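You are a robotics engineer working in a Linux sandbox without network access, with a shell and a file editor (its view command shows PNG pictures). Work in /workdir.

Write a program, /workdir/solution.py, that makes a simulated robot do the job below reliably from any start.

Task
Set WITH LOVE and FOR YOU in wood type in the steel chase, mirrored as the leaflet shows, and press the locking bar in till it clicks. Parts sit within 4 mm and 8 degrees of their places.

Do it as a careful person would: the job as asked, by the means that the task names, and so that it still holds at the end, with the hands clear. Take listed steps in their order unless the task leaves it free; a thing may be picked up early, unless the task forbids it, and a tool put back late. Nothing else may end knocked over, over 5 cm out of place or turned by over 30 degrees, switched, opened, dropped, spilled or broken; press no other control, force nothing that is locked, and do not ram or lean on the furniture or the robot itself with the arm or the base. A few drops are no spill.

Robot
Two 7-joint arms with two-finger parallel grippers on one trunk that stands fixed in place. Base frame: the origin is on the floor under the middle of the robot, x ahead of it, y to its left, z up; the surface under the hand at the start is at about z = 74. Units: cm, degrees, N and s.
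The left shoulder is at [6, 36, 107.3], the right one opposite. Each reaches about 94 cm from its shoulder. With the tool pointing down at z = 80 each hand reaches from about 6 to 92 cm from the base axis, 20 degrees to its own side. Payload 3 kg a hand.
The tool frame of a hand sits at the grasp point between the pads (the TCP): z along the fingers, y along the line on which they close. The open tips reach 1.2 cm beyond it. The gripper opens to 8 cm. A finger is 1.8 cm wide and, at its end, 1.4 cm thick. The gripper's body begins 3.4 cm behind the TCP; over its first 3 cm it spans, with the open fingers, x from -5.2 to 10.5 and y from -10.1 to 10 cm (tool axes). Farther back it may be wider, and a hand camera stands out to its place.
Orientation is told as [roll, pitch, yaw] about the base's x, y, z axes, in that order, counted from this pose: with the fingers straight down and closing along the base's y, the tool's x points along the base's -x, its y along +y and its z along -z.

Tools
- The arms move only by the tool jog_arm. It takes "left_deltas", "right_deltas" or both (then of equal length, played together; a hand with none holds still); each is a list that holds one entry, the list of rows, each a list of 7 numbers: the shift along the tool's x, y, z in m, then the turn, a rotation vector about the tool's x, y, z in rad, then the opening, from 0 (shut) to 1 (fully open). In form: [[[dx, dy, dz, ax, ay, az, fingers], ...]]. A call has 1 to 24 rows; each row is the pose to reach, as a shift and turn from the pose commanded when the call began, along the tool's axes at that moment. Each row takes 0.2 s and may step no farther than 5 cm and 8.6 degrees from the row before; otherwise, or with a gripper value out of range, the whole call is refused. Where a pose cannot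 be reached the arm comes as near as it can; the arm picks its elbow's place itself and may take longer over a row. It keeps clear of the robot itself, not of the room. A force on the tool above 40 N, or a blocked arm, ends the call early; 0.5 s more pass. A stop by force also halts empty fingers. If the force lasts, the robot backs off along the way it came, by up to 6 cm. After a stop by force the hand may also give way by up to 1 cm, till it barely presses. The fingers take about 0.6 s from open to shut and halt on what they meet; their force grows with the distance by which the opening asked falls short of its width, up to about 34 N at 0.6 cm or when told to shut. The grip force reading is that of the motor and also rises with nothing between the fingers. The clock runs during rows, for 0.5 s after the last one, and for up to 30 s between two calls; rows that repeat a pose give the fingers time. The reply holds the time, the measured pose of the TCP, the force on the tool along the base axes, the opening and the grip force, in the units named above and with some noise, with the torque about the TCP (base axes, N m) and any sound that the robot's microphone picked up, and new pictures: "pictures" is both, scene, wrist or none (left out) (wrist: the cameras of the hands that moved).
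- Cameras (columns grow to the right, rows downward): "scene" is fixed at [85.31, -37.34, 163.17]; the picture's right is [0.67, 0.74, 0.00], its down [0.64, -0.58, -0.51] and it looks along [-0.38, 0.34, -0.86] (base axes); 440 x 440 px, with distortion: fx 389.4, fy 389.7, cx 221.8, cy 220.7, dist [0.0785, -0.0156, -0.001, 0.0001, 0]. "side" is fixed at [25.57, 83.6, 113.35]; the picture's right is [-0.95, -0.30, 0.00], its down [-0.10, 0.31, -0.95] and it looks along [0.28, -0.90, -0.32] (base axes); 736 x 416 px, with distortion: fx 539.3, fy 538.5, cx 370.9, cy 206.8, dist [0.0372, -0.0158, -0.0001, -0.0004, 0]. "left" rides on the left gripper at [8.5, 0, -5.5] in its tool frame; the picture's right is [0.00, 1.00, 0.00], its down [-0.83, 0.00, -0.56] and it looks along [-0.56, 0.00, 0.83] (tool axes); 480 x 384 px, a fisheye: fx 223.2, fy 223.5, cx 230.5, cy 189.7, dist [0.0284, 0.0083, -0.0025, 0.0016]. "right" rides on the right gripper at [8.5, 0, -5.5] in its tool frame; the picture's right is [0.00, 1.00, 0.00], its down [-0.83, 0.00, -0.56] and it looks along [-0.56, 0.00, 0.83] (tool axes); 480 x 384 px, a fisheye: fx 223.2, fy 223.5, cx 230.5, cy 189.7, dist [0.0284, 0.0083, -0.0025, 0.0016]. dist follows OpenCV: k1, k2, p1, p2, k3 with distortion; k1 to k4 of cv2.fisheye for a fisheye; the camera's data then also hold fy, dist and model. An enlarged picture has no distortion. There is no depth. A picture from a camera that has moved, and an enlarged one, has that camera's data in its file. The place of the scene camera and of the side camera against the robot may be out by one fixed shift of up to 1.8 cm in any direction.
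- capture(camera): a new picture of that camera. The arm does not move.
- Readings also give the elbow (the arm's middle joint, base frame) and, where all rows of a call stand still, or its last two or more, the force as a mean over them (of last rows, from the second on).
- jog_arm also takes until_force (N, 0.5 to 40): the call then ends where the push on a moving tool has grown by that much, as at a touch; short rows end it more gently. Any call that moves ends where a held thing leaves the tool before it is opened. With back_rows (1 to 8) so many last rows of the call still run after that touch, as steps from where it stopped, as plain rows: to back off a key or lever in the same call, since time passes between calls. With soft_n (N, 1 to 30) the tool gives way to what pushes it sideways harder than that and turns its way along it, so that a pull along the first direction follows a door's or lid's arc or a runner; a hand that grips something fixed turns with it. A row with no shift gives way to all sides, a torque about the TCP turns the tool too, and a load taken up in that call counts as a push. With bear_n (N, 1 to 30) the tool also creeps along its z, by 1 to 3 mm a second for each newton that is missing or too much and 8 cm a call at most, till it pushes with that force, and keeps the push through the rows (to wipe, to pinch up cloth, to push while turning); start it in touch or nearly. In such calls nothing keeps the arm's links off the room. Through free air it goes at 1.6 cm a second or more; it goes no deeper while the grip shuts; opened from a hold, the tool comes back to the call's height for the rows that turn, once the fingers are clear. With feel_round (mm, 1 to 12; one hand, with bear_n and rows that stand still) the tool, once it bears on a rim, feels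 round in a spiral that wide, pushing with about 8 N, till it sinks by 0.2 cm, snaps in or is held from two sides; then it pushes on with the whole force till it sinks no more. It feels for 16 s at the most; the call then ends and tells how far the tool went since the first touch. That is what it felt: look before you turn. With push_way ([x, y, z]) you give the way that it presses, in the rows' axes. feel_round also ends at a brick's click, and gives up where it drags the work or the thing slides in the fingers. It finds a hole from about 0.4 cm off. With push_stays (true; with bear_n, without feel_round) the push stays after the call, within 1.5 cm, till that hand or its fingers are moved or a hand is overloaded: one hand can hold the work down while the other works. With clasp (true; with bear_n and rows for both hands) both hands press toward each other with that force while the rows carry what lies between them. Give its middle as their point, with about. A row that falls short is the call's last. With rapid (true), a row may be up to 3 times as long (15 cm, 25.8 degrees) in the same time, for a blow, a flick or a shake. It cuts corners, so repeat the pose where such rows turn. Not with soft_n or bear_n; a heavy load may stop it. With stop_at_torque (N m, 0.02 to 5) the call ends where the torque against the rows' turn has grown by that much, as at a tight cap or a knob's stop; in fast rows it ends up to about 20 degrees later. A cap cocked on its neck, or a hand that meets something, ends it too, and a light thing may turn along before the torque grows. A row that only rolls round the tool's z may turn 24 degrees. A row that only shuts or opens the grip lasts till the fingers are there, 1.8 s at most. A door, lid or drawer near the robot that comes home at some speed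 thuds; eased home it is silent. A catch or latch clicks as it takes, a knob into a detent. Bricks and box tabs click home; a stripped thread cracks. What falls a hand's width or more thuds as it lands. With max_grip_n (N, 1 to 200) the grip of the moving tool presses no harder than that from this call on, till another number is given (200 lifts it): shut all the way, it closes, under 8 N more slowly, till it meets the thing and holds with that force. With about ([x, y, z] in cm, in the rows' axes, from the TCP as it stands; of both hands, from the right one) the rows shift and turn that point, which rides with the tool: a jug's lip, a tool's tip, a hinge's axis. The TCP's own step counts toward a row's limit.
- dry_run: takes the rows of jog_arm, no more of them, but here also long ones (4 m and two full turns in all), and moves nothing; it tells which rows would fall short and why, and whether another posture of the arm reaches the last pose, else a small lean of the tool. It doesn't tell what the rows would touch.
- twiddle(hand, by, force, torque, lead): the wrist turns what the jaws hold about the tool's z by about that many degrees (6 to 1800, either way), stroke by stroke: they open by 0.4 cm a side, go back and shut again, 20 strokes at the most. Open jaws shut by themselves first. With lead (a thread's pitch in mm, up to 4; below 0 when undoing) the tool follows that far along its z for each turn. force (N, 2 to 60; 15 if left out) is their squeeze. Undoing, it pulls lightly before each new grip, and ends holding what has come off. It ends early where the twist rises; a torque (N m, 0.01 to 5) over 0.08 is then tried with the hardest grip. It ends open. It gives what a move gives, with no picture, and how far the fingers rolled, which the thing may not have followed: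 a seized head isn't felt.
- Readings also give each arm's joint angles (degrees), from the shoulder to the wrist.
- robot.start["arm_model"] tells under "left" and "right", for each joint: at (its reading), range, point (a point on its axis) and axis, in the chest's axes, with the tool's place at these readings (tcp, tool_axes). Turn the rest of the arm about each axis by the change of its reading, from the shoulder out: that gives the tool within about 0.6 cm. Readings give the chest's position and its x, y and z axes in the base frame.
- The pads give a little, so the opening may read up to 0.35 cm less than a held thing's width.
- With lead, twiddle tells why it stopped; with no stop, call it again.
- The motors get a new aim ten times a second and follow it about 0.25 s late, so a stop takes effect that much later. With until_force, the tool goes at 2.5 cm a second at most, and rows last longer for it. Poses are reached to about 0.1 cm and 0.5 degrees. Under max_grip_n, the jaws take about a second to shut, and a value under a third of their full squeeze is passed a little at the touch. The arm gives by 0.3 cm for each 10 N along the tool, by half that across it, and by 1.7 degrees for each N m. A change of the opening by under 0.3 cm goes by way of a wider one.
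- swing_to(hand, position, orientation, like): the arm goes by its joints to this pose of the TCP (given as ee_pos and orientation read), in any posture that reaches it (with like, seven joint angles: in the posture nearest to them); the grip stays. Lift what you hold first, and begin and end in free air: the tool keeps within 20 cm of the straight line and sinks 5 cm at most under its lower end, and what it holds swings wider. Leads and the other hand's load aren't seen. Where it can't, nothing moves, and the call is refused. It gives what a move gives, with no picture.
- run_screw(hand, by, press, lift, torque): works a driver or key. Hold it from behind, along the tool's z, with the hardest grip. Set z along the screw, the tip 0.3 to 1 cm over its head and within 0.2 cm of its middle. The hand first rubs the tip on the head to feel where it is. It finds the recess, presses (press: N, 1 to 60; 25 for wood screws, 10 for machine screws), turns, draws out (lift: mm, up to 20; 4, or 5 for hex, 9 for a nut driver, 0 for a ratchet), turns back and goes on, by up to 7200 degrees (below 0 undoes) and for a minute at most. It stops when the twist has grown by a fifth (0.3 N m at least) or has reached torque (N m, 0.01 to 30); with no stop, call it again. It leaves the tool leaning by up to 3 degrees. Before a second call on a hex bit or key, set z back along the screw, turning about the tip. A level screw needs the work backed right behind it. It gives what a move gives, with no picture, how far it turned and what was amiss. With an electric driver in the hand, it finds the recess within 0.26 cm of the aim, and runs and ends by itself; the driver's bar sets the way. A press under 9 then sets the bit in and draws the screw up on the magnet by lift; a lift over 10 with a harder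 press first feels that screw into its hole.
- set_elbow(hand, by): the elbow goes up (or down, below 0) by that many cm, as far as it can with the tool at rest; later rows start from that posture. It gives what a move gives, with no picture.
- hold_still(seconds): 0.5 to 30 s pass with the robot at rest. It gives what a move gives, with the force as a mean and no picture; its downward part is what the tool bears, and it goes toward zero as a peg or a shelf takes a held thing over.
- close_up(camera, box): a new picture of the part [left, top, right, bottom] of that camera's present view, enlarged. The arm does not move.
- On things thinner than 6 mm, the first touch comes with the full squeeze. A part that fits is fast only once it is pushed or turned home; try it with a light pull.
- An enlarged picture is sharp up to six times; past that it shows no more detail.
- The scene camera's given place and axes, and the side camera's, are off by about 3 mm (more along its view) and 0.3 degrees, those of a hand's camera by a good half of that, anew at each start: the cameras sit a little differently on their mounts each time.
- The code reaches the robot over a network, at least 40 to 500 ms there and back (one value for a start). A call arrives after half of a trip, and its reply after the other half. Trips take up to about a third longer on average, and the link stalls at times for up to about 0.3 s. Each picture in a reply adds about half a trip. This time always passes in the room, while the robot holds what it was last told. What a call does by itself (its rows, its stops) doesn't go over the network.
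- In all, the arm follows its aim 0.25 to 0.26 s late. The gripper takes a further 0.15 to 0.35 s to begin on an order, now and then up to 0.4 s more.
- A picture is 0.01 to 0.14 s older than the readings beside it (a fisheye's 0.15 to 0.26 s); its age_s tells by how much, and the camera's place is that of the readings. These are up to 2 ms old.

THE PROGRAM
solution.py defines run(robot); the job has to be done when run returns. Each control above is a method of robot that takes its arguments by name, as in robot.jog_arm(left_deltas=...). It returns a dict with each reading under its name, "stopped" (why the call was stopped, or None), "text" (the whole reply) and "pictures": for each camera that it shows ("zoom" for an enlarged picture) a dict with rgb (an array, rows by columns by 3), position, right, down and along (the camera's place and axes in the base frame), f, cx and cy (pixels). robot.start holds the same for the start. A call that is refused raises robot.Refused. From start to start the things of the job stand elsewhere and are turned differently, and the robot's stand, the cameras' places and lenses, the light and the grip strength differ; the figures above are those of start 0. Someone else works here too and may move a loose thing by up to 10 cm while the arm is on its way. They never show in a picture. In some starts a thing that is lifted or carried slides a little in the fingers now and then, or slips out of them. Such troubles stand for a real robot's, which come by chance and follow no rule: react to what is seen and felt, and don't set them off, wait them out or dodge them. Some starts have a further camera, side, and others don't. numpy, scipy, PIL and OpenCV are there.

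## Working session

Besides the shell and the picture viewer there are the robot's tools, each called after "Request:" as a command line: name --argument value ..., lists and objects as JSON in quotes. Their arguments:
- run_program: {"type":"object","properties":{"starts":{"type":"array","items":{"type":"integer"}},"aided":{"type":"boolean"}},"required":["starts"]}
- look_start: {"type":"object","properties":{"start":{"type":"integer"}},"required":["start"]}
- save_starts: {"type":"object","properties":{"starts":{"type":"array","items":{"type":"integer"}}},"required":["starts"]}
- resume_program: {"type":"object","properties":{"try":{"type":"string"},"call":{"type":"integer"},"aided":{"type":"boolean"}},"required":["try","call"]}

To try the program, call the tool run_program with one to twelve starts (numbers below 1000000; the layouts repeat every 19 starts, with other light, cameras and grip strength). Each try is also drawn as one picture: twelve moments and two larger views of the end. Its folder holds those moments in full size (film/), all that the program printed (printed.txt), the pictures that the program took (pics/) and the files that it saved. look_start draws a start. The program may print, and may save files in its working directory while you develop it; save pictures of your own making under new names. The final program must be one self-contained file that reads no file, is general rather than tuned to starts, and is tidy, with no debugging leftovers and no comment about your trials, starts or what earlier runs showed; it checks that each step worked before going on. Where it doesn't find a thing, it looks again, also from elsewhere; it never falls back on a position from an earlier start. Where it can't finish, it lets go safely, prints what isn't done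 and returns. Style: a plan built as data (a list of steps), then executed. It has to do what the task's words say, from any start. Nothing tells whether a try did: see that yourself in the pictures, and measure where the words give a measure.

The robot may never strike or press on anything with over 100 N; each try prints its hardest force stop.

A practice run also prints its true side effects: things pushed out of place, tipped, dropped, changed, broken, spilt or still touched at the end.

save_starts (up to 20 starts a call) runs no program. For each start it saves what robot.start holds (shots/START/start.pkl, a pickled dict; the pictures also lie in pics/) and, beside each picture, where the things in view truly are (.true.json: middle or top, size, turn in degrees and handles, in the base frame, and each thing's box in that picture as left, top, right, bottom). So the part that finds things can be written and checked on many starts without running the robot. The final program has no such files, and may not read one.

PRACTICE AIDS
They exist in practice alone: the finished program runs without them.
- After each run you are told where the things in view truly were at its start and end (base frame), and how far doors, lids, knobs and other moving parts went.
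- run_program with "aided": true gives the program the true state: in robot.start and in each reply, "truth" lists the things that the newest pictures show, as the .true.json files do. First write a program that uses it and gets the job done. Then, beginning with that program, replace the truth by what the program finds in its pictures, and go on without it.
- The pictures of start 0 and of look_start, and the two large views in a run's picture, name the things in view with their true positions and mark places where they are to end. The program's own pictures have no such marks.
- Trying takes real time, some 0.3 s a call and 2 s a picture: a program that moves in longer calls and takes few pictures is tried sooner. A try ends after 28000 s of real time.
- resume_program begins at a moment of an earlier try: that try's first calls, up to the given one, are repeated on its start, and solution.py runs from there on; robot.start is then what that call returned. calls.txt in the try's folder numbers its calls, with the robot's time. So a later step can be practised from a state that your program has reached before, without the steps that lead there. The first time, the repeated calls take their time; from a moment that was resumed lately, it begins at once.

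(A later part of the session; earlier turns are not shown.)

```bash
cd /workdir && cat src/h_hand.py src/i_bench.py
```

```text
# ---------------------------------------------------------------- a hand

class OutOfReach(Trouble):
    """An arm fell short of a pose."""


@functools.cache
def hand_points(opening):
    """Points on the outside of the fingers and, with some margin, of the rest of the hand."""
    points = []
    for side, up in itertools.product((1, -1), (0, 0.5, 1.0, 1.6, 2.4, 3.4, 4.6)):
        half, thickness = FINGER_WIDTH / 2 + 0.04 * up, FINGER_THICKNESS + 0.1 + 0.25 * up
        points += [(half * a, side * (opening / 2 + thickness * b), TIP - up)
                   for a, b in itertools.product(np.linspace(-1, 1, 5), np.linspace(0, 1, 4))
                   if up == 0 or abs(a) == 1 or b in (0, 1)]
    palm = [(3.6, -9.5), (3.6, -7.5), (3.6, -5.5), (3.2, -4.3), (2.5, -3.1), (0.8, -3.1), (-0.8, -3.1),
            (-2.5, -3.1), (-3.5, -4.3), (-4.5, -5.3), (-5.4, -6.3), (-5.7, -7.8), (-5.8, -9.5)]
    points += [(x, y, z) for x, z in palm for y in np.linspace(-10.6, 10.6, 15)]
    points += itertools.product((5.5, 7.2, 8.9, 10.3), (-2.6, -0.9, 0.9, 2.6), (-4.4, -7.5))
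    points += [(6 * np.cos(a), 6 * np.sin(a), z) for z in (-11.5, -13.5, -16, -20, -25, -30)
               for a in np.linspace(0, 2 * np.pi, 20, endpoint=False)]
    return np.array(points, float)


class Hand:
    def __init__(self, robot, name):
        self.robot, self.name = robot, name
        self.side = 1 if name == 'left' else -1
        self.shoulder = np.add(robot.start['chest position'], robot.start['arm_model'][name]['point'][0])
        self.park = Pose(self.shoulder + (31, 16 * self.side, -4), tool_axes(0))
        self.heard = None                              # the last sound of a catch
        self.read(robot.start)
        self.usual_joints = self.joints
        self.aim = self.pose                           # the pose last commanded
        self.opening = min(self.width, FULL_OPENING)   # the opening last commanded
        self.load = None                               # what it holds, posed in the tool's frame
        self.origin = None                             # where the load lay
        self.awkward = []                              # poses that it has lately fallen short of
        self.is_fresh = False                          # parked, with the arm in its usual posture
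        self.lens = robot.start['pictures'][name]
        self.eye = Eye(self.pose.inverse() @ camera_pose(self.lens))

    def read(self, reply):
        axes = Rotation.from_euler('xyz', reply[f'{self.name}_orientation'], degrees=True)
        self.pose = Pose(np.array(reply[f'{self.name}_ee_pos'], float), axes.as_matrix() @ DOWNWARD)
        self.width = reply[f'{self.name}_gripper_width']
        self.force = np.array(reply[f'{self.name}_wrist_force'])
        self.joints = reply[f'{self.name}_joint angles']
        self.heard = (re.findall('click|snap|pop', reply.get('heard', '')) or [self.heard])[-1]

    def held(self):
        """The load, posed in the room."""
        return replace(self.load, pose=self.pose @ self.load.pose)

    def easy_yaw(self, point):
        """The yaw at which the wrist's last joint is in the middle of its range."""
        return heading(point - self.shoulder) - 45 * self.side

    def twist(self, pose):
        return wrap(heading(pose.R[:, 1]) - 90 - self.easy_yaw(pose.p))

    def may_reach(self, pose):
        """Whether a pose is roughly within the range of the arm and of the wrist's last joint."""
        stretch = np.linalg.norm(pose.backed(WRIST).p - self.shoulder)
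        known_bad = any(np.linalg.norm(pose.p - bad.p) < HOVER + 1
                        and angle_between(pose.R, bad.R) < 20 for bad in self.awkward)
        return abs(self.twist(pose)) < 155 and REACH[0] < stretch < REACH[1] and not known_bad

    def path(self, start, goals, step=4.5, turn_step=8.2):
        """Poses from a start through goals: round the shoulder, turning as the wrist allows."""
        poses = []
        for ends in itertools.pairwise([start, *goals]):
            yaws = [self.easy_yaw(end.p) + self.twist(end) for end in ends]
            way = np.linspace(*(np.r_[end.p, yaw, np.degrees(to_rotvec(tool_axes(yaw).T @ end.R))]
                                for end, yaw in zip(ends, yaws)))
            outward = way[:, :2] - self.shoulder[:2]
            radii = np.linalg.norm(outward, axis=1, keepdims=True)
            way[:, :2] += outward * np.maximum(min(36, *radii[[0, -1], 0]) / radii - 1, 0)
            steps = np.diff(way, axis=0).reshape(-1, 7) / np.repeat([step, turn_step], [3, 4])
            rows = np.r_[0, np.maximum(*(np.linalg.norm(part, axis=1)
                                         for part in (steps[:, :3], steps[:, 3:]))).cumsum()]
            marks = np.linspace(0, rows[-1], int(rows[-1]) + 2)[1:]
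            poses += [Pose(at[:3], tool_axes(at[3]) @ from_rotvec(np.radians(at[4:])))
                      for at in np.transpose([np.interp(marks, rows, part) for part in way.T])]
        return poses

    def deltas(self, poses):
        steps = (self.aim.inverse() @ pose for pose in poses)
        return {f'{self.name}_deltas': [[
            [*(step.p / 100).tolist(), *to_rotvec(step.R).tolist(), self.opening / FULL_OPENING]
            for step in steps]]}

    def try_out(self, goals):
        """What the robot says to going from where the hand is through these poses."""
        poses = self.path(self.aim, goals, step=15, turn_step=45)
        return self.robot.dry_run(**self.deltas(poses[:24]))['text']

    def can_follow(self, goals):
        return 'fall short' not in self.try_out(goals)

    def jog(self, poses, **options):
        """Runs rows through these poses. Tells whether they were stopped."""
        for first in range(0, len(poses), 20):
            reply = self.robot.jog_arm(**self.deltas(poses[first:first + 20]), **options)
            self.read(reply)
            self.is_fresh = False
            self.aim = poses[first:first + 20][-1]
            short = 'out of reach' in reply['text']
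            if reply['stopped'] or short or 'bear_n' in options:
                self.aim = self.pose.shifted(-self.pose.R @ (GIVE * (self.force @ self.pose.R)))
            if reply['stopped'] and self.load:
                self.jog_still(1)
            if self.load and self.width < 0.6:
                lost, self.load = self.load, None
                raise Trouble(f'the {lost.sort} slipped out of the fingers')
            if short:
                self.awkward.append(poses[-1])
                raise OutOfReach(f'the {self.name} arm does not reach where it was sent')
            if reply['stopped']:
                return True
        return False

    def jog_still(self, rows):
        self.read(self.robot.jog_arm(**self.deltas([self.aim] * rows)))

    def move(self, *goals, step=4.5):
        """Goes through free air, with a short halt at each goal."""
        poses = []
        for start, goal in itertools.pairwise([self.aim, *goals]):
            poses += self.path(start, [goal], step) + [goal]
        began = self.aim
        if self.jog(poses) or np.linalg.norm(self.force) > 15:
            back = began.p - self.pose.p
            back /= max(1, np.linalg.norm(back) / 2)
            self.jog(self.path(self.aim, [self.pose.shifted(back)]))
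            raise Trouble(f'the {self.name} hand met something on its way')
        off = np.linalg.norm(self.pose.p - self.aim.p)
        if np.linalg.norm(self.force) < 3:  # the readings tell where the commands really point
            error, share = self.aim.inverse() @ self.pose, 0.4 if off < 0.2 else 0.9
            self.aim = self.aim @ Pose(error.p * share, from_rotvec(to_rotvec(error.R) * share))
        return off

    def settle(self, goal, tolerance=0.07):
        for _ in range(3):
            if self.move(goal, step=2.0) < tolerance and angle_between(self.pose.R, goal.R) < 0.3:
                break

    def feel(self, *goals, force=3.0, step=0.25):
        """Goes slowly and stops at a touch. Tells whether it touched."""
        return self.jog(self.path(self.aim, goals, step, 2.0), until_force=force)

    def is_contorted(self, degrees=75):
        """Whether the elbow or the wrist has rolled so far from its usual posture."""
        return not self.is_fresh and max(abs(self.joints[2]), abs(self.joints[4])) > degrees

    def swing_to_park(self):
        """Asks up to three times, since the robot does not always find the way at once."""
        for _ in range(3):
            with contextlib.suppress(self.robot.Refused):
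                self.read(self.robot.swing_to(hand=self.name, position=self.park.p.tolist(),
                                              orientation=[0, 0, 0], like=self.usual_joints))
                self.aim, self.is_fresh = self.pose, True
                return

    def set_opening(self, opening):
        self.opening = float(np.clip(opening, 0, FULL_OPENING))
        self.jog_still(1)

    def expected_view(self, pose):
        """The geometry of the picture that the camera would take with the tool at a pose."""
        return View(self.lens, self.eye, self.width, pose @ self.eye.mount)

    def capture(self):
        return View(self.robot.capture(camera=self.name)['pictures'][self.name], self.eye, self.width)

    def zoom_box(self, points):
        """The square of the picture that holds these points, as far as it shows them."""
        view = self.expected_view(self.pose)
        pixels = view.project(points).clip(0, view.size)
        side = np.clip(np.ptp(pixels, axis=0).max(), 80, view.size)
        low = np.clip((pixels.min(0) + pixels.max(0) - side) / 2, 0, view.size - side)
        return np.r_[low, low + side].astype(int)

    def zoom(self, points):
        reply = self.robot.close_up(camera=self.name, box=self.zoom_box(points).tolist())
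        return View(reply['pictures']['zoom'], self.eye, self.width)


# ---------------------------------------------------------------- what is known of the bench

@dataclass
class Bench:
    chase: Pose
    leaflet: Slab
    mat: Slab = None
    table: Slab = None
    things: list = field(default_factory=list)  # the blocks and bars that have been made out
    lumps: list = field(default_factory=list)   # wood that hasn't

    def fixtures(self):
        table = Slab(self.chase @ Pose(-UP * (TABLE_BELOW + 5)), np.array([90, 90, 5.0]))
        return [table, *chase_walls(self.chase), *filter(None, [self.mat])]

    def others(self, thing):
        return [other for other in self.things if other is not thing]

    def in_chase(self):
        """The things that lie in or on the chase."""
        return [thing for thing in self.things if np.all(
            np.abs(self.chase.into(thing.pose.p))[:2] < CHASE_INSIDE + CHASE_WALL + 0.4)]

    def move_chase(self, chase):
        """Takes note that the chase has moved, with what is in it."""
        for thing in self.in_chase():
            thing.pose = chase @ self.chase.inverse() @ thing.pose
        self.chase = chase

    def floor(self, points):
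        """The height of the chase's bed, the mat or the table, whichever is under each point."""
        in_chase = np.all(np.abs(self.chase.into(points))[..., :2] < CHASE_INSIDE, axis=-1)
        on_mat = np.all(np.abs(self.mat.pose.into(points))[..., :2] < self.mat.half[:2], axis=-1)
        return self.chase.p[2] - np.select([in_chase, on_mat], [CHASE_DEPTH, MAT_BELOW], TABLE_BELOW)

    def room(self, points, but=None, most=2.0):
        """How near points come to anything but one thing, counted up to most."""
        least = min(most, box_distance(points, self.leaflet.pose, self.leaflet.half).min())
        low = points[points[:, 2] < self.chase.p[2] + 3 + most]
        if len(low):
            middle, radius = (low.min(0) + low.max(0)) / 2, np.linalg.norm(np.ptp(low, axis=0)) / 2
            for thing in self.fixtures() + self.others(but) + self.lumps:
                for pose, half in thing.boxes():
                    if np.linalg.norm(pose.p - middle) < radius + np.linalg.norm(half) + least:
                        least = min(least, box_distance(low, pose, half).min())
        return least

    def grid(self, centre=None, half=(25, 58)):
        """Points a little over the floor, round a centre or all over the work area."""
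        centre = self.chase.out((-2, 0, 0)) if centre is None else centre
        grid = level_grid(centre[:2], half, 0, 0.25)
        grid[..., 2] = (self.floor(grid) if self.mat else self.chase.p[2] - MAT_BELOW) + 0.6
        return grid

    def is_seated(self, thing):
        """Whether a thing is a block that stands on the bed of the chase."""
        at = self.chase.into(thing.pose.p)
        return (thing.sort in SORTS and np.all(np.abs(at[:2]) < CHASE_INSIDE)
                and thing.pose.R[2, 2] > 0.98 and at[2] - thing.half[2] < -0.1)

    def prior(self, thing):
        """Where a thing lies flat its height is that of the floor; else it is about as it was."""
        pose, slopes = thing.pose, np.abs(thing.pose.R[2])
        height = thing.half[slopes.argmax()]
        floor = self.floor(pose.out(box_corners(0.7 * thing.half))).max()
        if self.is_seated(thing):
            flat = Pose(np.r_[pose.p[:2], self.chase.p[2] - CHASE_DEPTH + height],
                        least_turn(pose.R[:, 2], UP) @ pose.R)
            return near(flat, (0.3, 0.15, 0.005), (0.1, 0.1, 2), self.chase.R)
        if slopes @ thing.half < height + 0.2 and abs(pose.p[2] - height - floor) < 0.25:
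            return resting(floor, 0.005)
        if thing.sort in BARS:
            return near(pose, (0.5, 0.5, 0.1), (2, 1, 4), pose.R)
        return near(pose, (0.3, 0.3, 0.08), (1, 2, 4))

    def isolate(self, views, thing):
        """What close views show of a block, without what hides it or adjoins it.

        Of a block in the chase only the top counts, since its sides are in deep shade."""
        if thing.sort in BARS:
            return views
        part, others = Cutout(views[0], thing.pose.p, 3.0), self.others(thing)
        if self.is_seated(thing):
            top = Slab(thing.pose.raised(thing.half[2]), thing.half * (1, 1.15, 0))
            part.usable &= part.cover([top], 0) > 0
            return [part]
        toward = unit((part.pose.p - thing.pose.p) * (1, 1, 0))
        probes = thing.pose.p + np.outer((0.2, -0.2), toward)
        nearer = [other for other in others + chase_walls(self.chase)[:4]
                  if np.subtract(*box_distance(probes, *other.boxes()[0])) < 0.1]
        own = cv2.erode(part.cover([thing], 0), np.ones((7, 7)))
        part.usable &= (part.cover(nearer) == 0) & (part.cover(others) <= own)
        return [part]

    def measure(self, thing, views):
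        """Brings a thing's pose up to date from close views. Tells whether they show it."""
        was, tries = thing.pose, [(thing.most_misfit, thing.pose)]
        shifts, reaches = (0,), (0.7, 0.5, 0.3, 0.15, 0.1)
        if self.is_seated(thing):
            shifts, reaches = (0, 0.5, -0.5, 1, -1, 1.5), (0.4, 0.3, 0.15, 0.1)
        for shift in shifts if views else ():
            thing.pose = was.shifted(self.chase.R[:, 0] * shift)
            thing.pose = thing.fitted(self.isolate(views, thing), reaches, self.prior(thing)).pose
            tries.append((thing.misfit(self.isolate(views, thing)) + 0.02 * abs(shift), thing.pose))
        misfit, thing.pose = min(tries, key=lambda pair: pair[0])
        return misfit < thing.most_misfit

    def shown(self, view, points):
        """Whether these points are over the table and a view shows them, clear of the leaflet."""
        sheet, half = self.leaflet.pose, self.leaflet.half
        lens, ends = sheet.into(view.pose.p), sheet.into(points)
        share = (lens[2] - half[2]) / np.maximum(lens[2] - ends[..., 2:], 1e-6)
        crossing = np.abs(lens + share * (ends - lens))[..., :2]
        hidden = (share[..., 0] < 1) & np.all(crossing < half[:2] + 1, axis=-1)
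        if self.table:  # with a margin at its sides, where other furniture may adjoin
            inward = points + self.chase.R[:, 0] * 1.5
            hidden |= box_distance(inward, self.table.pose, self.table.half) > -1
        return view.shows(points) & ~hidden

    def forget_missing(self, view):
        """Forgets the things that a picture shows to be gone from where they were."""
        for thing in set(self.things) - set(self.in_chase()):
            corners = thing.pose.out(box_corners(thing.half))
            if self.shown(view, corners).all() and view.sharpness(thing.pose.p) > 6.5:
                own = (view.cover([thing], 0) > 0) & (view.cover(self.others(thing), 0) == 0)
                if own.sum() > 60 and view.map(thing.material)[own].mean() < 0.2:
                    self.things.remove(thing)

    def strange_wood(self, view):
        """Patches of wood in a picture that belong to nothing known, as points in the room."""
        grid = self.grid()
        wood = view.map('wood') * (1 - view.cover(self.things))
        mask = morph((view.sample(wood, grid) > 0.5) & self.shown(view, grid), cv2.MORPH_CLOSE, 5)
        return [part for part in patches(morph(mask, cv2.MORPH_OPEN, 3), grid) if len(part) > 20]

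    def lowest_pose(self, bar):
        """How a bar comes to rest where it is: flat, or draped over the edge of the mat."""
        flat = Pose(bar.pose.p * (1, 1, 0), turn('z', heading(bar.pose.R[:, 0])))
        under = level_grid((0, 0), bar.half[:2] - 0.4, 1, 0.1).reshape(-1, 3)
        *slopes, height = linprog(UP, -under, -self.floor(flat.out(under)), bounds=(None, None)).x
        normal = flat.R @ unit(UP - (*slopes, 0))
        return Pose(flat.p + UP * (height + bar.half[2]), least_turn(UP, normal) @ flat.R)

    def add_bars(self, views):
        for sort in BARS.keys() - {thing.sort for thing in self.things}:
            bar = spot_bar(sort, views, self.grid())
            if not bar:
                continue
            for reaches in ((1.0, 0.7), (0.5, 0.3), (0.3, 0.2)):
                pose = self.lowest_pose(bar)
                bar = Bar(sort, pose).fitted(views, reaches,
                                             near(pose, (2, 2, 0.01), (0.2, 0.1, 10), pose.R))
            propped = bar.fitted(views, (1.0, 0.7, 0.5, 0.3, 0.2),
                                 near(bar.pose, (2, 2, 1), (0.2, 5, 10), bar.pose.R))
            if propped.pose.p[2] > bar.pose.p[2] + 0.3 and propped.misfit(views) < bar.misfit(views):
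                bar = propped
            self.things.append(bar)

    def add_blocks(self, wide, sharp, grid):
        """Adds the new blocks that stand on a grid. What can't be made out is kept as a lump."""
        shown = np.array([self.shown(view, grid) for view in wide])
        untried, failed = np.ones(grid.shape[:2]), []
        while True:
            votes = block_votes(wide, grid, shown, self.things) * untried
            if votes.max() < 0.2:
                break
            seed = grid[np.unravel_index(votes.argmax(), votes.shape)] - UP * 0.6
            untried *= np.linalg.norm((grid - seed)[..., :2], axis=-1) > 1.3
            if not self.add_block(sharp, seed):
                failed.append(seed)
        for seed in failed:
            if self.room(seed[None] + UP) > 0.5 and not self.add_block(sharp, seed):
                self.lumps.append(Slab(Pose(seed + UP * 1.4), np.array([1.5, 1.5, 1.4])))

    def add_block(self, views, seed):
        parts = cutouts(views, seed + UP, self.things)
        block = identify(parts, seed)
        if not block or np.any(np.abs(block.pose.p - seed - UP * 1.3) > (2.5, 2.5, 1.6)):
            return False
        if any(box_distance(block.pose.p, *thing.boxes()[0]) < 0.2 for thing in self.things):
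            return False
        self.things.append(block.fitted(parts, (0.15, 0.1), self.prior(block)))
        return True
```

```bash
cd /workdir && cat src/j_ways.py src/k_work.py; cat build.py; cat w/opt.py
```

```text
# ---------------------------------------------------------------- ways to take hold and put down

@dataclass
class Carry:
    hand: Hand
    thing: object
    hold: Pose       # the tool in the thing's frame, as it lies
    load: Pose       # the thing in the tool's frame, once the fingers have shut
    target: Pose     # where the thing goes
    opening: float = FULL_OPENING
    aside: object = 0.0  # how far beside the target it is first brought

    @property
    def take(self):
        return self.thing.pose @ self.hold

    @property
    def leave(self):
        return self.target @ self.load.inverse()

    def stops(self):
        """The poses that the hand has to reach, in their order."""
        hover, over = away(self.take, HOVER), self.leave.raised(HOVER - 1.5)
        return [hover, self.take, hover, over.shifted(self.aside), over, self.leave]


def look_alikes(thing):
    """The turns of a thing's own frame after which it looks the same."""
    flips = [np.eye(3), turn('z', 180), turn('x', 180), turn('y', 180)]
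    return flips[:4 if thing.sort == SPACE else 2 if thing.sort in (*BARS, 'I', 'O') else 1]


def axes_closing_along(direction, lean=0.0):
    """The tool as upright as this closing direction allows, then leaned."""
    down = unit(direction * direction[2] - UP)
    return np.stack([np.cross(direction, down), direction, down], axis=1) @ turn('y', lean)


def away(tool, by):
    """A tool pose lifted in the plane of its pads."""
    return tool.shifted(-axes_closing_along(tool.R[:, 1])[:, 2] * by)


def nearest_axis(axes, direction):
    both = np.hstack([axes, -axes])
    return both[:, np.argmax(direction @ both)]


def fit_fingers(bench, carry, slack=0.0):
    """Finds an opening with which the hand gets to its hold. Tells whether there is one."""
    take, thing = carry.take, carry.thing
    if abs(take.R[2, 1]) > 0.55 or not carry.hand.may_reach(take):
        return False
    width = 2 * np.abs(carry.hold.R[:, 1]) @ thing.half if thing.sort != LOCKING_BAR else KNOB_WIDTH
    for margin, wanted in ((1.6, 0.15), (1.0, 0.15), (0.6, 0.1), (0.45, 0.05)):
        points = hand_points(round(width + margin, 1))
        if all(bench.room(away(take, by).out(points), thing) > wanted - slack + 0.05 * by
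               for by in (0, 1, 2.5, HOVER)):
            carry.opening = width + margin
            return True
    return False


def setting_carries(bench, hands, thing, step):
    """The carries that take a thing straight to its place in the chase, the best first."""
    targets = step.places(bench.chase, thing)
    for hand, (along, high, yaw), target in itertools.product(hands, step.holds(), targets):
        leave = bench.chase @ Pose(np.array([step.x, step.y, high - CHASE_DEPTH]) + along,
                                   tool_axes(yaw))
        carry = Carry(hand, thing, target.inverse() @ leave, leave.inverse() @ target, target,
                      aside=bench.chase.R[:, 0] * step.aside)
        if carry.take.R[2, 2] < -0.8 and hand.may_reach(leave) and fit_fingers(bench, carry):
            yield carry


def ways_to_draw(bench, hands, bar, step):
    """Sideways shifts of a bar, over a free and level floor, after which it can be taken."""
    rest = replace(bench, things=bench.others(bar))
    for far, side in itertools.product((2, 3.5), (1, -1)):
        strip = level_grid((0, side * (bar.half[1] + far / 2)), (bar.half[0], far / 2), 0, 0.5)
        swept, way = bar.pose.out(strip.reshape(-1, 3)), bar.pose.R[:, 1] * side * far
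        on_table = box_distance(swept, bench.table.pose, bench.table.half).max() < -1
        drawn = replace(bar, pose=bar.pose.shifted(way))
        if on_table and np.ptp(bench.floor(swept)) == 0 and rest.room(swept) > 0.3:
            if any(setting_carries(rest, hands, drawn, step)):
                yield way


def free_spots(bench, thing):
    """Points of the mat with room round them, the best first."""
    spots = bench.mat.pose.out(level_grid((0, 0), bench.mat.half[:2] - 3, bench.mat.half[2], 1.5))
    spots = spots.reshape(-1, 3)
    room = np.min([box_distance(spots + UP * 0.5, *box)
                   for other in chase_walls(bench.chase) + bench.others(thing) + bench.lumps
                   for box in other.boxes()], axis=0)
    room = np.minimum(room, box_distance(spots, bench.leaflet.pose, bench.leaflet.half) - 9)
    score = np.minimum(room, 5.5) - 0.05 * np.linalg.norm(spots - thing.pose.p, axis=1)
    return spots[[k for k in np.argsort(-score)[:60:4] if room[k] > 2.5]]


def free_holds(thing, flip):
    """Holds on a block as cost, closing direction, and the leans to take it and to leave it."""
    axes = thing.pose.R
    directions = [(0.0, axes[:, k] * sign) for k in range(3) for sign in (1, -1)]
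    if flip:
        leans = [(-35, 50), (-30, 50), (-25, 50), (-20, 50), (-35, 40), (-15, 55)]
        options = [(abs(abs(a - b) - 82) / 10, a, b) for pair in leans for a, b in (pair, pair[::-1])]
    else:
        options = [(abs(lean) / 15, lean, lean) for lean in (0, -15, 15, -30, 30, 45)]
        for yaw in range(0, 360, 10):
            direction = turn('z', yaw)[:, 0]
            askew = np.degrees(np.arccos(min(1, direction @ nearest_axis(axes, direction))))
            directions.append((1 + askew / 6, direction))
    holds = [(cost + more, direction, *leans) for cost, direction in directions
             for more, *leans in options if abs(direction[2]) < 0.55]
    return sorted(holds, key=lambda hold: hold[0])


def staging_carries(bench, hands, thing, flip):
    """The carries that take a block to a free spot; with flip they turn its face upward."""
    spots = free_spots(bench, thing)
    for (_, closing, first, last), hand in itertools.product(free_holds(thing, flip), hands):
        squared = least_turn(nearest_axis(thing.pose.R, closing), closing) @ thing.pose.R
        take_axes = axes_closing_along(closing, first)
        in_hand = take_axes.T @ squared
        tipped = tool_axes(0, last) @ in_hand
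        righting = least_turn(nearest_axis(tipped, UP), UP)
        rise = (righting @ tipped)[2, 2]
        if flip and (abs(rise) if thing.sort == SPACE else rise) < squared[2, 2] + 0.5:
            continue
        if not flip:
            tipped = righting @ tipped
        for back in (0.5, 0.8, 1.1, 1.35, np.abs(in_hand[2]) @ thing.half + TIP - 0.55)[:5 - flip]:
            take = Pose(thing.pose.p, take_axes).backed(back)
            carry = Carry(hand, thing, thing.pose.inverse() @ take, Pose(UP * back, in_hand), None)
            if fit_fingers(bench, carry) and fit_landing(bench, carry, tipped, spots):
                yield carry
                break


def fit_landing(bench, carry, axes, spots):
    """Finds a spot and a yaw at which to put a block down. Tells whether there are any."""
    height = np.abs(axes[2]) @ carry.thing.half
    points = hand_points(round(carry.opening + 0.6, 1))
    spine = np.linspace(-1, 1, 15)[:, None] * (carry.thing.half[0], 0, 0)
    yaws = sorted(range(0, 360, 20), key=lambda yaw: abs(wrap(heading(axes[:, 1]) + yaw)))
    for spot, yaw in itertools.product(spots, yaws):
        carry.target = Pose(spot + UP * height, turn('z', yaw) @ axes)
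        leave = carry.leave
        if leave.out(points)[:, 2].min() < spot[2] + 0.2:
            return False
        easy = abs(carry.hand.twist(leave)) < 120 and carry.hand.may_reach(leave.shifted((-4, 0, 4)))
        if easy and all(bench.room(part, carry.thing) > wanted for part, wanted in (
                (leave.out(points), 0.19), (leave.out(points[points[:, 2] < -1]), 0.5),
                (carry.target.out(spine) * (1, 1, 0) + UP * (spot[2] + 2), 1.95))):
            return True
    return False


# ---------------------------------------------------------------- getting about and looking

class Looker:
    """Moves the hands safely and keeps the knowledge of the bench up to date."""

    def __init__(self, robot):
        self.left, self.right = self.hands = Hand(robot, 'left'), Hand(robot, 'right')
        self.bench = None

    def hands_for(self, point):
        """Both hands, the one that has the point at the easier distance first."""
        return sorted(self.hands, key=lambda hand: abs(np.linalg.norm(point - hand.shoulder) - 55))

    def room(self, hand, pose):
        points = hand_points(round(max(hand.width, hand.opening), 1))
        if hand.load:
            points = np.vstack([points, hand.load.pose.out(box_corners(hand.load.half))])
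        return self.bench.room(pose.out(points))

    def routes(self, hand, goal):
        """Ways to a pose: straight, higher up and further in, and by the chase's corners."""
        start = hand.aim
        yield [goal]
        for back, height in itertools.product((0, 5, 10, 20), (8, 14)):
            level = self.bench.chase.p[2] + height
            rise, fall = (end.raised(max(0, level - end.p[2])) for end in (start, goal))
            inward = self.bench.chase.R @ (-back, 0, 0)
            yield [rise.shifted(inward), fall.shifted(inward), goal]
            yield [rise, rise.shifted(inward), fall.shifted(inward), fall, goal]
        straight, corners = [start, *hand.path(start, [goal])], []
        for point in self.bench.chase.out(box_corners(np.r_[CHASE_INSIDE + 4, 0])[::2]):
            point[2] = max(start.p[2], goal.p[2])
            nearest = min(straight, key=lambda pose: np.linalg.norm(pose.p - point))
            corners.append(Pose(point, nearest.R))
        yield from sorted(([*way, goal] for count in (1, 2)
                           for way in itertools.permutations(filter(hand.may_reach, corners), count)),
                          key=lambda way: len(hand.path(start, way, 2.0)))

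    def passes_over_type(self, hand, route):
        """Whether the load would be carried over the blocks in the chase."""
        blocks = [thing.pose.p for thing in self.bench.in_chase() if thing.sort in SORTS]
        if not (hand.load and blocks):
            return False
        track = np.array([pose.out(hand.load.pose.p) for pose in hand.path(hand.aim, route, 2.0)])
        gaps = np.linalg.norm((track[:, None] - blocks)[..., :2], axis=-1).min(axis=1)
        return gaps.min() < min(gaps[0], gaps[-1], 3.5) - 0.8

    def travel(self, hand, goal):
        """Takes a hand to a pose, clear of everything."""
        wanted = min(1.5, self.room(hand, hand.aim), self.room(hand, goal)) - 0.1
        free, spare = itertools.tee(
            route for route in self.routes(hand, goal)
            if all(self.room(hand, pose) > wanted for pose in hand.path(hand.aim, route, 2.5)))
        good = (route for route in free if not self.passes_over_type(hand, route)
                and (len(route) == 1 or hand.can_follow(route)))
        route = next(itertools.chain(good, spare), None)
        if not route:
            raise Trouble(f'the {hand.name} hand has no free way')
        hand.move(*route)

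    def park(self, hand):
        """Takes a hand out of the way, and its arm back to the usual posture."""
        try:
            if np.linalg.norm(hand.aim.p - hand.park.p) > 2:
                self.travel(hand, hand.park)
            if hand.is_contorted(32):
                hand.swing_to_park()
        except OutOfReach:
            for shift in ((-3, 0, 6), (0, 0, 6), (-3, 0, 0)) * 3:
                if self.bench.room(hand.aim.out(hand_points(FULL_OPENING)), most=12) < 12:
                    with contextlib.suppress(OutOfReach):
                        hand.move(hand.aim.shifted(shift))
            hand.swing_to_park()

    def make_ready(self, hand):
        """Gives a hand the bench to itself."""
        for each in self.hands:
            if each is not hand or each.is_contorted() and not each.load:
                self.park(each)

    def reaches(self, hand, goals):
        """Whether a hand can go through these poses, if need be by starting afresh from its park."""
        self.make_ready(hand)
        verdict = hand.try_out(goals)
        if 'another posture' in verdict and not hand.is_fresh:
            self.park(hand)
            hand.swing_to_park()
            verdict = hand.try_out(goals)
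        return 'fall short' not in verdict

    def stand_at(self, hand, poses):
        """Takes a hand to the first of these poses that is free. Tells whether one was."""
        free = (pose for pose in poses if hand.may_reach(pose) and self.room(hand, pose) > 1.5)
        for pose in itertools.islice(free, 6):
            if self.reaches(hand, [pose]):
                self.travel(hand, pose)
                return True
        return False

    def stand_by_chase(self, hand, offset, yaw, lean=0):
        """Stands at an offset from the chase, mirrored for the right hand, or a bit further back."""
        x, y, z = offset
        return self.stand_at(hand, (self.bench.chase @ Pose(
            np.array([x - back, y * hand.side, z]), tool_axes(-hand.side * yaw, lean))
            for back in (0, 3, 6, 10)))

    def find_fixtures(self):
        """Finds the chase and the leaflet from well in front of them."""
        hand, views, chase = self.right, [], None
        self.left.move(self.left.park)
        for y, height in ((20, -6), (48, -6), (34, 2), (6, -2)):
            hand.move(Pose(hand.shoulder + (32, y, height), tool_axes(0, -33)))
            views.append(hand.capture())
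            chase = chase or spot_chase(views[-1], TABLE_HEIGHT + TABLE_BELOW)
            if chase and len(views) > 1:
                hand.eye.tint = mat_colour(views[0], chase)
                leaflet = find_leaflet(views, chase)
                if leaflet:
                    self.bench = Bench(chase, leaflet)
                    return
        raise Trouble('the chase and the leaflet were not found')

    def chase_views(self, hand):
        """Views of the chase from all round."""
        bench, views = self.bench, []
        corners = box_corners(np.r_[CHASE_INSIDE + CHASE_WALL + 1, 0])
        hand.opening = FULL_OPENING
        for station in CHASE_STATIONS:
            if self.stand_by_chase(hand, *station):
                if not views:
                    view = hand.capture()
                    if not bench.mat or not shows_chase(view, bench.chase, bench.things):
                        bench.move_chase(spot_chase(view, bench.chase.p[2]) or bench.chase)
                    if not bench.mat:
                        hand.eye.tint = mat_colour(view, bench.chase)
                views.append(hand.zoom(bench.chase.out(corners)))
        if not views:
            raise Trouble('the chase is out of sight')
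        return views

    def measure_chase(self):
        """Measures the chase with both hands; the first time also how their cameras really sit."""
        bench, was, first_time = self.bench, self.bench.chase, not self.bench.mat
        views = self.chase_views(self.right) + self.chase_views(self.left)
        bench.move_chase(align_chase(views, bench.chase, bench.things))
        if first_time:
            bed = self.touch_bed(self.left)
            bench.move_chase(bench.chase.raised(bed + CHASE_DEPTH - bench.chase.p[2]))
        seen, error = fit_chase(views, bench.chase, bench.things,
                                (0.5, 0.4, 0.3, 0.2, 0.12, 0.1, 0.1), calibrate=first_time)
        has_moved = np.linalg.norm(seen.p - was.p) > 0.1 or angle_between(seen.R, was.R) > 0.3
        bench.move_chase(seen if error < CHASE_ERROR and (first_time or has_moved) else was)
        if error >= CHASE_ERROR and first_time:
            raise Trouble('the chase could not be measured')

    def touch_bed(self, hand):
        """The height of the chase's bed, as felt by the shut fingers."""
        over = self.bench.chase @ Pose(UP * (TIP + 3), tool_axes(-90 * hand.side))
        hand.opening = 0
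        self.travel(hand, over)
        if not hand.feel(over.raised(-6)):
            raise Trouble('the bed of the chase was not felt')
        hand.jog([hand.aim] * 4, bear_n=2)
        height = hand.pose.p[2] - TIP
        hand.move(over)
        return height

    def zoom_on_strangers(self, hand, view):
        """Enlarged pictures of the unknown wood on the hand's side of the table."""
        def span(points):
            return np.ptp(view.project(points), axis=0).max()

        groups = []
        for part in self.bench.strange_wood(view):
            if self.bench.chase.into(part)[:, 1].mean() * hand.side < -3:
                continue
            around = part.mean(axis=0) + box_corners(np.r_[np.ptp(part, axis=0)[:2] / 2 + 0.7, 1.3])
            group = min(groups, key=lambda group: span(np.vstack([*group, around])), default=None)
            if group and span(np.vstack([*group, around])) < 110:
                group.append(around)
            else:
                groups.append([around])
        return [hand.zoom(np.vstack(group)) for group in groups]

    def survey(self):
        """Looks over the whole table, and closely at whatever is new on it."""
        bench, wide, sharp = self.bench, [], []
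        for hand in sorted(self.hands, key=lambda hand: -np.linalg.norm(hand.aim.p - hand.park.p)):
            hand.opening = FULL_OPENING
            for offset, yaw in SURVEY_STATIONS:
                if self.stand_by_chase(hand, offset, yaw):
                    wide.append(hand.capture())
                    bench.forget_missing(wide[-1])
                    sharp += self.zoom_on_strangers(hand, wide[-1])
        if not bench.mat:
            bench.mat, bench.table = find_mat_and_table(wide, bench.chase)
        bench.lumps, known = [], list(bench.things)
        bench.add_bars(wide)
        bench.add_blocks(wide, sharp, bench.grid())
        doubtful = [thing for thing in bench.things if thing not in known and thing.sort not in BARS
                    and (thing.rivals or thing.pose.R[2, 2] < 0.99)]
        for thing in sorted(doubtful + bench.lumps, key=lambda thing: thing.pose.p[1]):
            if thing in bench.things + bench.lumps:
                self.study(thing)

    def study(self, thing):
        """Looks at a block from four sides and makes it out anew. Gives what it found there."""
        bench, point = self.bench, thing.pose.p
        hand, views = self.hands_for(point)[0], []
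        hand.opening = FULL_OPENING
        for side in sorted((-128, -43, 43, 128), reverse=hand.twist(hand.aim) > 0):
            poses = (Pose(point, tool_axes(hand.easy_yaw(point) + side + aside)) @ Pose(offset)
                     for offset, aside in itertools.product(STUDY_OFFSETS, (0, 20, -20)))
            if self.stand_at(hand, poses):
                views.append(hand.zoom(point + box_corners(np.array([3.8, 3.8, 1.5]))))
        if len(views) < 2:
            return []
        bench.things = bench.others(thing)
        known = len(bench.things)
        bench.lumps = [lump for lump in bench.lumps if np.linalg.norm(lump.pose.p - point) > 2]
        bench.add_blocks(views, views, bench.grid(point, (2.5, 2.5)))
        for block in bench.things[known:]:
            block.is_studied = True
        return bench.things[known:]

    def close_views(self, hand, thing):
        """Enlarged pictures of a thing from where the hand is."""
        if thing.sort not in BARS:
            return [hand.zoom(thing.pose.out(box_corners(thing.half + 1.2)))]
        parts = thing.pose.out(np.outer((-1, 0, 1), (thing.half[0] - 2, 0, 0)))
        return [hand.zoom(part + box_corners(np.array([2.8, 2.8, 1.0])))
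                for part in parts[hand.expected_view(hand.pose).shows(parts)]]

    def confirm(self, hand, thing):
        """Measures a thing again from close by. Tells whether it is what it was taken for."""
        views = self.close_views(hand, thing)
        if not self.bench.measure(thing, views):
            if not self.bench.is_seated(thing):
                self.bench.things.remove(thing)
            raise Trouble(f'the {thing.sort} is not where it was')
        if thing.sort in BARS or thing.is_studied or self.bench.is_seated(thing):
            return True
        return not thing.is_misread(self.bench.isolate(views, thing))

    def inspect_form(self):
        """Measures every block in the chase again, and forgets those that aren't to be seen."""
        bench = self.bench
        due = [thing for thing in bench.in_chase() if thing.sort in SORTS] or bench.in_chase()
        hand = self.hands_for(bench.chase.p)[0]
        hand.opening = FULL_OPENING
        for (x, aside, yaw), y in itertools.product(PROOF_STATIONS, (-6, 0, 6)):
            close = [thing for thing in due if abs(bench.chase.into(thing.pose.p)[1] - y) < 3.5]
            if close and self.stand_by_chase(hand, (x, y * hand.side + aside, 9), yaw):
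                due = [thing for thing in due if thing not in close
                       or not bench.measure(thing, self.close_views(hand, thing))]
        bench.things = [thing for thing in bench.things if thing not in due]

    def look_in_hand(self, hand):
        """Measures how the load sits between the pads."""
        held = hand.held()
        views = self.bench.isolate(self.close_views(hand, held), held)
        play, reaches = 0.25, (0.4, 0.2, 0.1, 0.1)
        leeway = (0.3, 0.02, 0.05), (0.1, 1, 0.3 if held.sort == SPACING_BAR else 0.1)
        if held.sort == LOCKING_BAR:  # its round knob may turn, and slide a good way, in the hold
            play, reaches, leeway = 0.7, (0.8, 0.6, *reaches), ((0.3, 0.05, 0.3), (0.2, 1, 5))
        found = views and held.fitted(views, reaches, near(held.pose, *leeway, hand.pose.R))
        if (not found or found.misfit(views) > held.most_misfit
                or np.linalg.norm(found.pose.p - held.pose.p) > play):
            raise Trouble(f'the {held.sort} has slid in the fingers')
        hand.load.pose = hand.pose.inverse() @ found.pose
import sys,glob
parts=sorted(glob.glob('/workdir/src/[a-z]*_*.py'))
txt=''.join(open(p).read() for p in parts)
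open('/workdir/sol.py','w').write(txt)
extra=''.join('\n\n'+open(f).read() for f in sys.argv[1:] if f!='final')
if sys.argv[1:]: open('/workdir/solution.py','w').write(txt+extra)
STOP_STEP=99
```

```bash
cd /workdir && cat dbg.py && awk 'length>100 {print FILENAME": "FNR": "length}' src/[a-z]*_*.py && cat ed.py && cat t52.py && ls runs | tail -20 && df -h . | tail -1
```

```text
# ---- development wrapper
import pickle as _pk, time as _tm, traceback as _tb, base64 as _b64, zlib as _zl
np.set_printoptions(precision=2, suppress=True, linewidth=200)
_S = dict(n=0, t=0.0, rec=[], log=None, setter=None, depth=0)
def LOG(*a):
    if _S['log'] is None: _S['log'] = open('log.txt', 'w')
    print(f"[{_S['n']:4d} {_S['t']:6.1f}]" + ' ' * _S['depth'], *a, file=_S['log'], flush=True)
def _plain(o):
    if isinstance(o, Hand): return {'__c': 'HandState', **{k: _plain(v) for k, v in o.__dict__.items() if k in ('aim', 'opening', 'load', 'eye', 'name')}}
    if isinstance(o, (Pose, Slab, Bar, Block, Bench, Eye)): return {'__c': type(o).__name__, **{k: _plain(v) for k, v in o.__dict__.items()}}
    if isinstance(o, (list, tuple)): return type(o)(_plain(v) for v in o)
    return o
def _rich(o):
    if isinstance(o, dict) and '__c' in o:
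        d = {k: _rich(v) for k, v in o.items() if k != '__c'}
        if o['__c'] == 'HandState': return d
        x = object.__new__(globals()[o['__c']]); x.__dict__.update(d); return x
    if isinstance(o, (list, tuple)): return type(o)(_rich(v) for v in o)
    return o
def _d(o):
    if isinstance(o, (Block, Bar)):
        R = o.pose.R
        return f"{o.sort}@{o.pose.p} tilt{np.degrees(np.arccos(np.clip(R[2,2],-1,1))):.0f} yaw{heading(R[:,0]):.1f}" + (' riv' + ','.join(r.sort + f'({r.pose.R[:,2]@R[:,2]:.0f})' for r in o.rivals) if getattr(o, 'rivals', 0) else '')
    if isinstance(o, Slab): return f'slab@{o.pose.p} {o.half} x{o.pose.R[:,0]}'
    if isinstance(o, Pose): return f'{o.p} yaw{heading(o.R[:,1])-90:.1f} lean{np.degrees(np.arcsin(np.clip(o.R[2,0],-1,1))):.1f} roll{np.degrees(np.arcsin(np.clip(o.R[2,1],-1,1))):.1f}'
    if isinstance(o, Hand): return o.name
    if isinstance(o, Step): return o.sort
    if isinstance(o, Carry): return f'{o.hand.name} {_d(o.thing)} take {_d(o.take)} open{o.opening:.1f} leave {_d(o.leave)}'
    if isinstance(o, (list, tuple)): return '[' + '; '.join(map(_d, o[:6])) + ']'
    if isinstance(o, (View,)): return 'view'
    return str(o)[:60]
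class _Proxy:
    def __init__(s, r): s.r = r; s.start = r.start; s.Refused = r.Refused
    def __getattr__(s, name):
        def call(**kw):
            _S['n'] += 1
            rep = getattr(s.r, name)(**kw)
            _S['t'] = rep.get('t', _S['t'])
            _S['rec'].append((name, kw, {**rep, 'pictures': {k: {a: b for a, b in v.items() if a != 'rgb'} for k, v in rep.get('pictures', {}).items()}}))
            snd = [l for l in rep['text'].split('\n') if any(w in l.lower() for w in ('sound', 'click', 'thud', 'heard'))]
            if snd: LOG('SOUND', snd)
            if name == 'jog_arm' and (rep['stopped'] or len(kw) > 1):
                h = 'left' if 'left_deltas' in kw else 'right'
                LOG('  jog', {k: v for k, v in kw.items() if 'deltas' not in k}, np.array(rep[h + '_ee_pos']), np.array(rep[h + '_orientation']), 'F', np.array(rep[h + '_wrist_force']), 'w', rep[h + '_gripper_width'], (rep['stopped'] or '')[:90])
            if name == 'dry_run' and 'fall short' in rep['text']: LOG('  dry', rep['text'][:200].replace('\n', ' '))
            return rep
        return call
def _wrap(cls, name, after=None):
    f = getattr(cls, name)
    def g(self, *a, **k):
        LOG('>', name, *map(_d, a)); _S['depth'] += 1
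        try: r = f(self, *a, **k)
        except Trouble as e: _S['depth'] -= 1; LOG('!', name, e); raise
        _S['depth'] -= 1
        if after: after(self, r, *a)
        return r
    setattr(cls, name, g)
def _things(self, *a):
    for t in self.bench.things + self.bench.lumps:
        if t not in _S.get('seen', []): LOG('    ', _d(t))
    _S['seen'] = self.bench.things + self.bench.lumps
def _save(name):
    s = _S['setter']; _pk.dump(dict(n=_S['n'], bench=_plain(s.bench), hands=_plain(s.hands)), open(name, 'wb'))
_mis = {}
for _c in (Block, Bar):
    def _m(self, views, _f=_c.misfit):
        r = _f(self, views); _mis['last'] = r; _mis.setdefault('all', []).append(round(float(r), 2)); return r
    _c.misfit = _m
_wrap(Looker, 'find_fixtures', lambda s, r: LOG('chase', _d(s.bench.chase), 'leaflet', _d(s.bench.leaflet)))
_wrap(Looker, 'measure_chase', lambda s, r: LOG('chase', s.bench.chase.p, heading(s.bench.chase.R[:, 0]), [(h.eye.error.p, np.degrees(to_rotvec(h.eye.error.R))) for h in s.hands]))
_wrap(Looker, 'survey', lambda s, r: (LOG('mat', s.bench.chase.into(s.bench.mat.pose.p), s.bench.mat.half, 'table', s.bench.chase.into(s.bench.table.pose.p), s.bench.table.half), _things(s)))
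def _fc(views, chase, things, reaches, calibrate=False, _f=fit_chase):
    r = _f(views, chase, things, reaches, calibrate)
    if _S['setter'].bench.mat: LOG('chase fit', len(views), r[0].p, round(heading(r[0].R[:, 0]), 2), round(r[1], 3))
    return r
fit_chase = _fc
def _insp(self, _f=Looker.inspect_form):
    was = [(t, t.pose) for t in self.bench.in_chase()]; _mis['all'] = []
    if was: LOG('> inspect')
    _f(self); C = self.bench.chase
    if was: LOG('inspect', '; '.join(f"{t.sort[:2]} " + (f"{(t.pose.p - p.p)[0]:.2f},{(t.pose.p - p.p)[1]:.2f} {wrap(heading(t.pose.R[:,0]) - heading(p.R[:,0])):.0f}" if t in self.bench.things else 'GONE') for t, p in was), 'mf', _mis['all'])
Looker.inspect_form = _insp
_wrap(Looker, 'study', lambda s, r, t: LOG('=', _d(r), f"mf {_mis.get('last',9):.2f}"))
_wrap(Looker, 'confirm', lambda s, r, h, t: LOG('=', r, _d(t), 'in chase', s.bench.chase.into(t.pose.p), f"mf {_mis.get('last',9):.2f}"))
def _lih(self, hand, _f=Looker.look_in_hand):
    a = hand.load.pose; _mis['all'] = []
    try: _f(self, hand)
    finally: LOG('in hand: moved', hand.load.pose.p - a.p, np.degrees(to_rotvec(hand.load.pose.R @ a.R.T)), 'w', hand.width, 'mf', _mis['all'][0], _mis['last'])
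Looker.look_in_hand = _lih
_wrap(Typesetter, 'look_into_place', lambda s, r, st: LOG('=', st not in s.open_steps(), _mis['all'][-6:]))
def _meas(self, thing, views, _f=Bench.measure):
    r = _f(self, thing, views)
    if views: thing.misfit(self.isolate(views, thing))
    return r
Bench.measure = _meas
for _n in ('draw_out', 'pick', 'stage', 'put_down', 'clear_hands'): _wrap(Typesetter, _n)
def _wig(self, carry, *a, _f=Typesetter.wiggle, **k):
    LOG('wiggle from', round(self.height(carry), 2), 'at', self.bench.chase.R.T @ (carry.hand.held().pose.p - carry.target.p))
    r = _f(self, carry, *a, **k); LOG('wiggle ->', r, self.bench.chase.R.T @ (carry.hand.held().pose.p - carry.target.p)); return r
Typesetter.wiggle = _wig
def _carry_out(self, step, _f=Typesetter.carry_out):
    k = [s is step for s in PLAN].index(True); _S['k'] = k
    if k >= STOP_STEP: self.setbacks += [step] * 9; raise Trouble('dev stop')
    if step not in self.setbacks: _save(f'state{k:02d}.pkl')
    LOG('==== STEP', k, step.sort, np.round([step.x, step.y], 2))
    try: return _f(self, step)
    except Trouble as e: LOG('!!', e); raise
Typesetter.carry_out = _carry_out
def _bring(self, step, carry, _f=Typesetter.bring_over):
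    _f(self, step, carry)
    at = DROPS.pop(_S['k'], None)
    if at:
        h = carry.hand; h.move(self.over(carry, *at)); LOG('TEST DROP', at)
        h.opening = 5; h.jog_still(1); h.jog_still(2); h.aim = h.aim.raised(3); h.jog_still(1); h.opening = 0; h.jog_still(1); h.jog_still(2)
Typesetter.bring_over = _bring
STOP_STEP, RESUME_STATE, DROPS, FILM = 99, None, {}, ()
def _film(name):
    f = getattr(Hand, name)
    def g(self, *a, **k):
        r = f(self, *a, **k)
        if _S.get('k') in FILM and _S.get('film') and not _S.get('in_film'):
            self.robot.hold_still(seconds=0.5); self.capture(); LOG('FILM', name, self.pose.p, self.width, self.force)
        return r
    setattr(Hand, name, g)
for _n in ('feel', 'set_opening', 'move'): _film(_n)
def _sb(self, *a, _f=Typesetter.set_block):
    _S['film'] = True
    try: _f(self, *a)
    finally: _S['film'] = False
Typesetter.set_block = _sb
def _init(self, robot, _f=Typesetter.__init__):
    _f(self, robot); _S['setter'] = self
    if RESUME_STATE:
        st = _pk.loads(_zl.decompress(_b64.b64decode(RESUME_STATE))); self.bench = _rich(st['bench']); _S['n'] = st['n']
        for h, d in zip(self.hands, _rich(st['hands'])): h.__dict__.update(d)
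        skip = [1]
        self.take_stock = lambda: skip.pop() if skip else Typesetter.take_stock(self)
Typesetter.__init__ = _init
_run = run
def run(robot):
    t0 = _tm.process_time()
    try: _run(_Proxy(robot))
    except Exception: LOG(_tb.format_exc()); print(_tb.format_exc()[-700:])
    LOG('cpu', _tm.process_time() - t0)
    _pk.dump(({**robot.start, 'pictures': {k: {a: b for a, b in v.items() if a != 'rgb'} for k, v in robot.start['pictures'].items()}}, _S['rec']), open('rec.pkl', 'wb'))
    if _S['setter'] and _S['setter'].bench: _save('state_end.pkl')
src/b_const.py: 34: 129
src/d_chase.py: 60: 102
src/d_chase.py: 89: 103
src/h_hand.py: 18: 103
src/h_hand.py: 31: 105
src/h_hand.py: 176: 102
src/i_bench.py: 36: 101
src/i_bench.py: 157: 101
src/j_ways.py: 109: 102
src/j_ways.py: 154: 101
src/k_work.py: 38: 102
src/k_work.py: 84: 101
src/k_work.py: 103: 101
src/l_set.py: 85: 110
src/l_set.py: 91: 101
src/l_set.py: 128: 101
src/l_set.py: 212: 103
src/l_set.py: 223: 102
def sub(p,*pairs):
    p='/workdir/src/'+p if '/' not in p else p
    t=open(p).read()
    for a,b in zip(pairs[::2],pairs[1::2]):
        assert t.count(a)==1,(p,a,t.count(a))
        t=t.replace(a,b)
    open(p,'w').write(t)
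"""shows_chase ratios"""
from dev import *
from sol import *
import re
np.set_printoptions(precision=2, suppress=True, linewidth=220)
ims=[]
for run in sys.argv[1:]:
    log=open(f'runs/{run}/log.txt').read(); R=Run(run,0); out=[]
    for m in re.finditer(r'==== STEP (\d+)|\[ *(\d+) [^\n]*in hand',log):
        if m[1]: k=int(m[1]); continue
        c=int(m[2])+1
        if R.call(c)[0]!='capture': continue
        B=state(run,k)[1]; v=R.view(c); step=PLAN[k]
        t=(Bar if step.sort in BARS else Block)(step.sort,None); t.pose=step.places(B.chase,t)[0].shifted((step.aside,0,4.5))
        things=B.in_chase()+[t]; edges=open_edges(v,B.chase,things); gaps=probe(v,'dark',B.chase,edges,0.5)[2]; n=len(outline_points(v,B.chase,edges)[0])
        out.append(f'{np.sum(np.abs(gaps)<0.15)/max(n,1):.2f}'[1:]+(f'/{n}' if k>=18 else ''))
        if k==19: ims.append(overlay(v,B.chase,edges,'dark',0.5,1))
    print(run[4:],*out)
cv2.imwrite('w/a.png',np.hstack(ims[:4]))
016_start27
017_start12
017_start13
017_start14
017_start15
017_start16
017_start17
017_start18
017_start43
017_start45
017_start46
017_start48
018_start100
018_start101
018_start102
018_start103
018_start104
018_start105
018_start106
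018_start48
/dev/vda        252G  2.5G   79G   4% /
```

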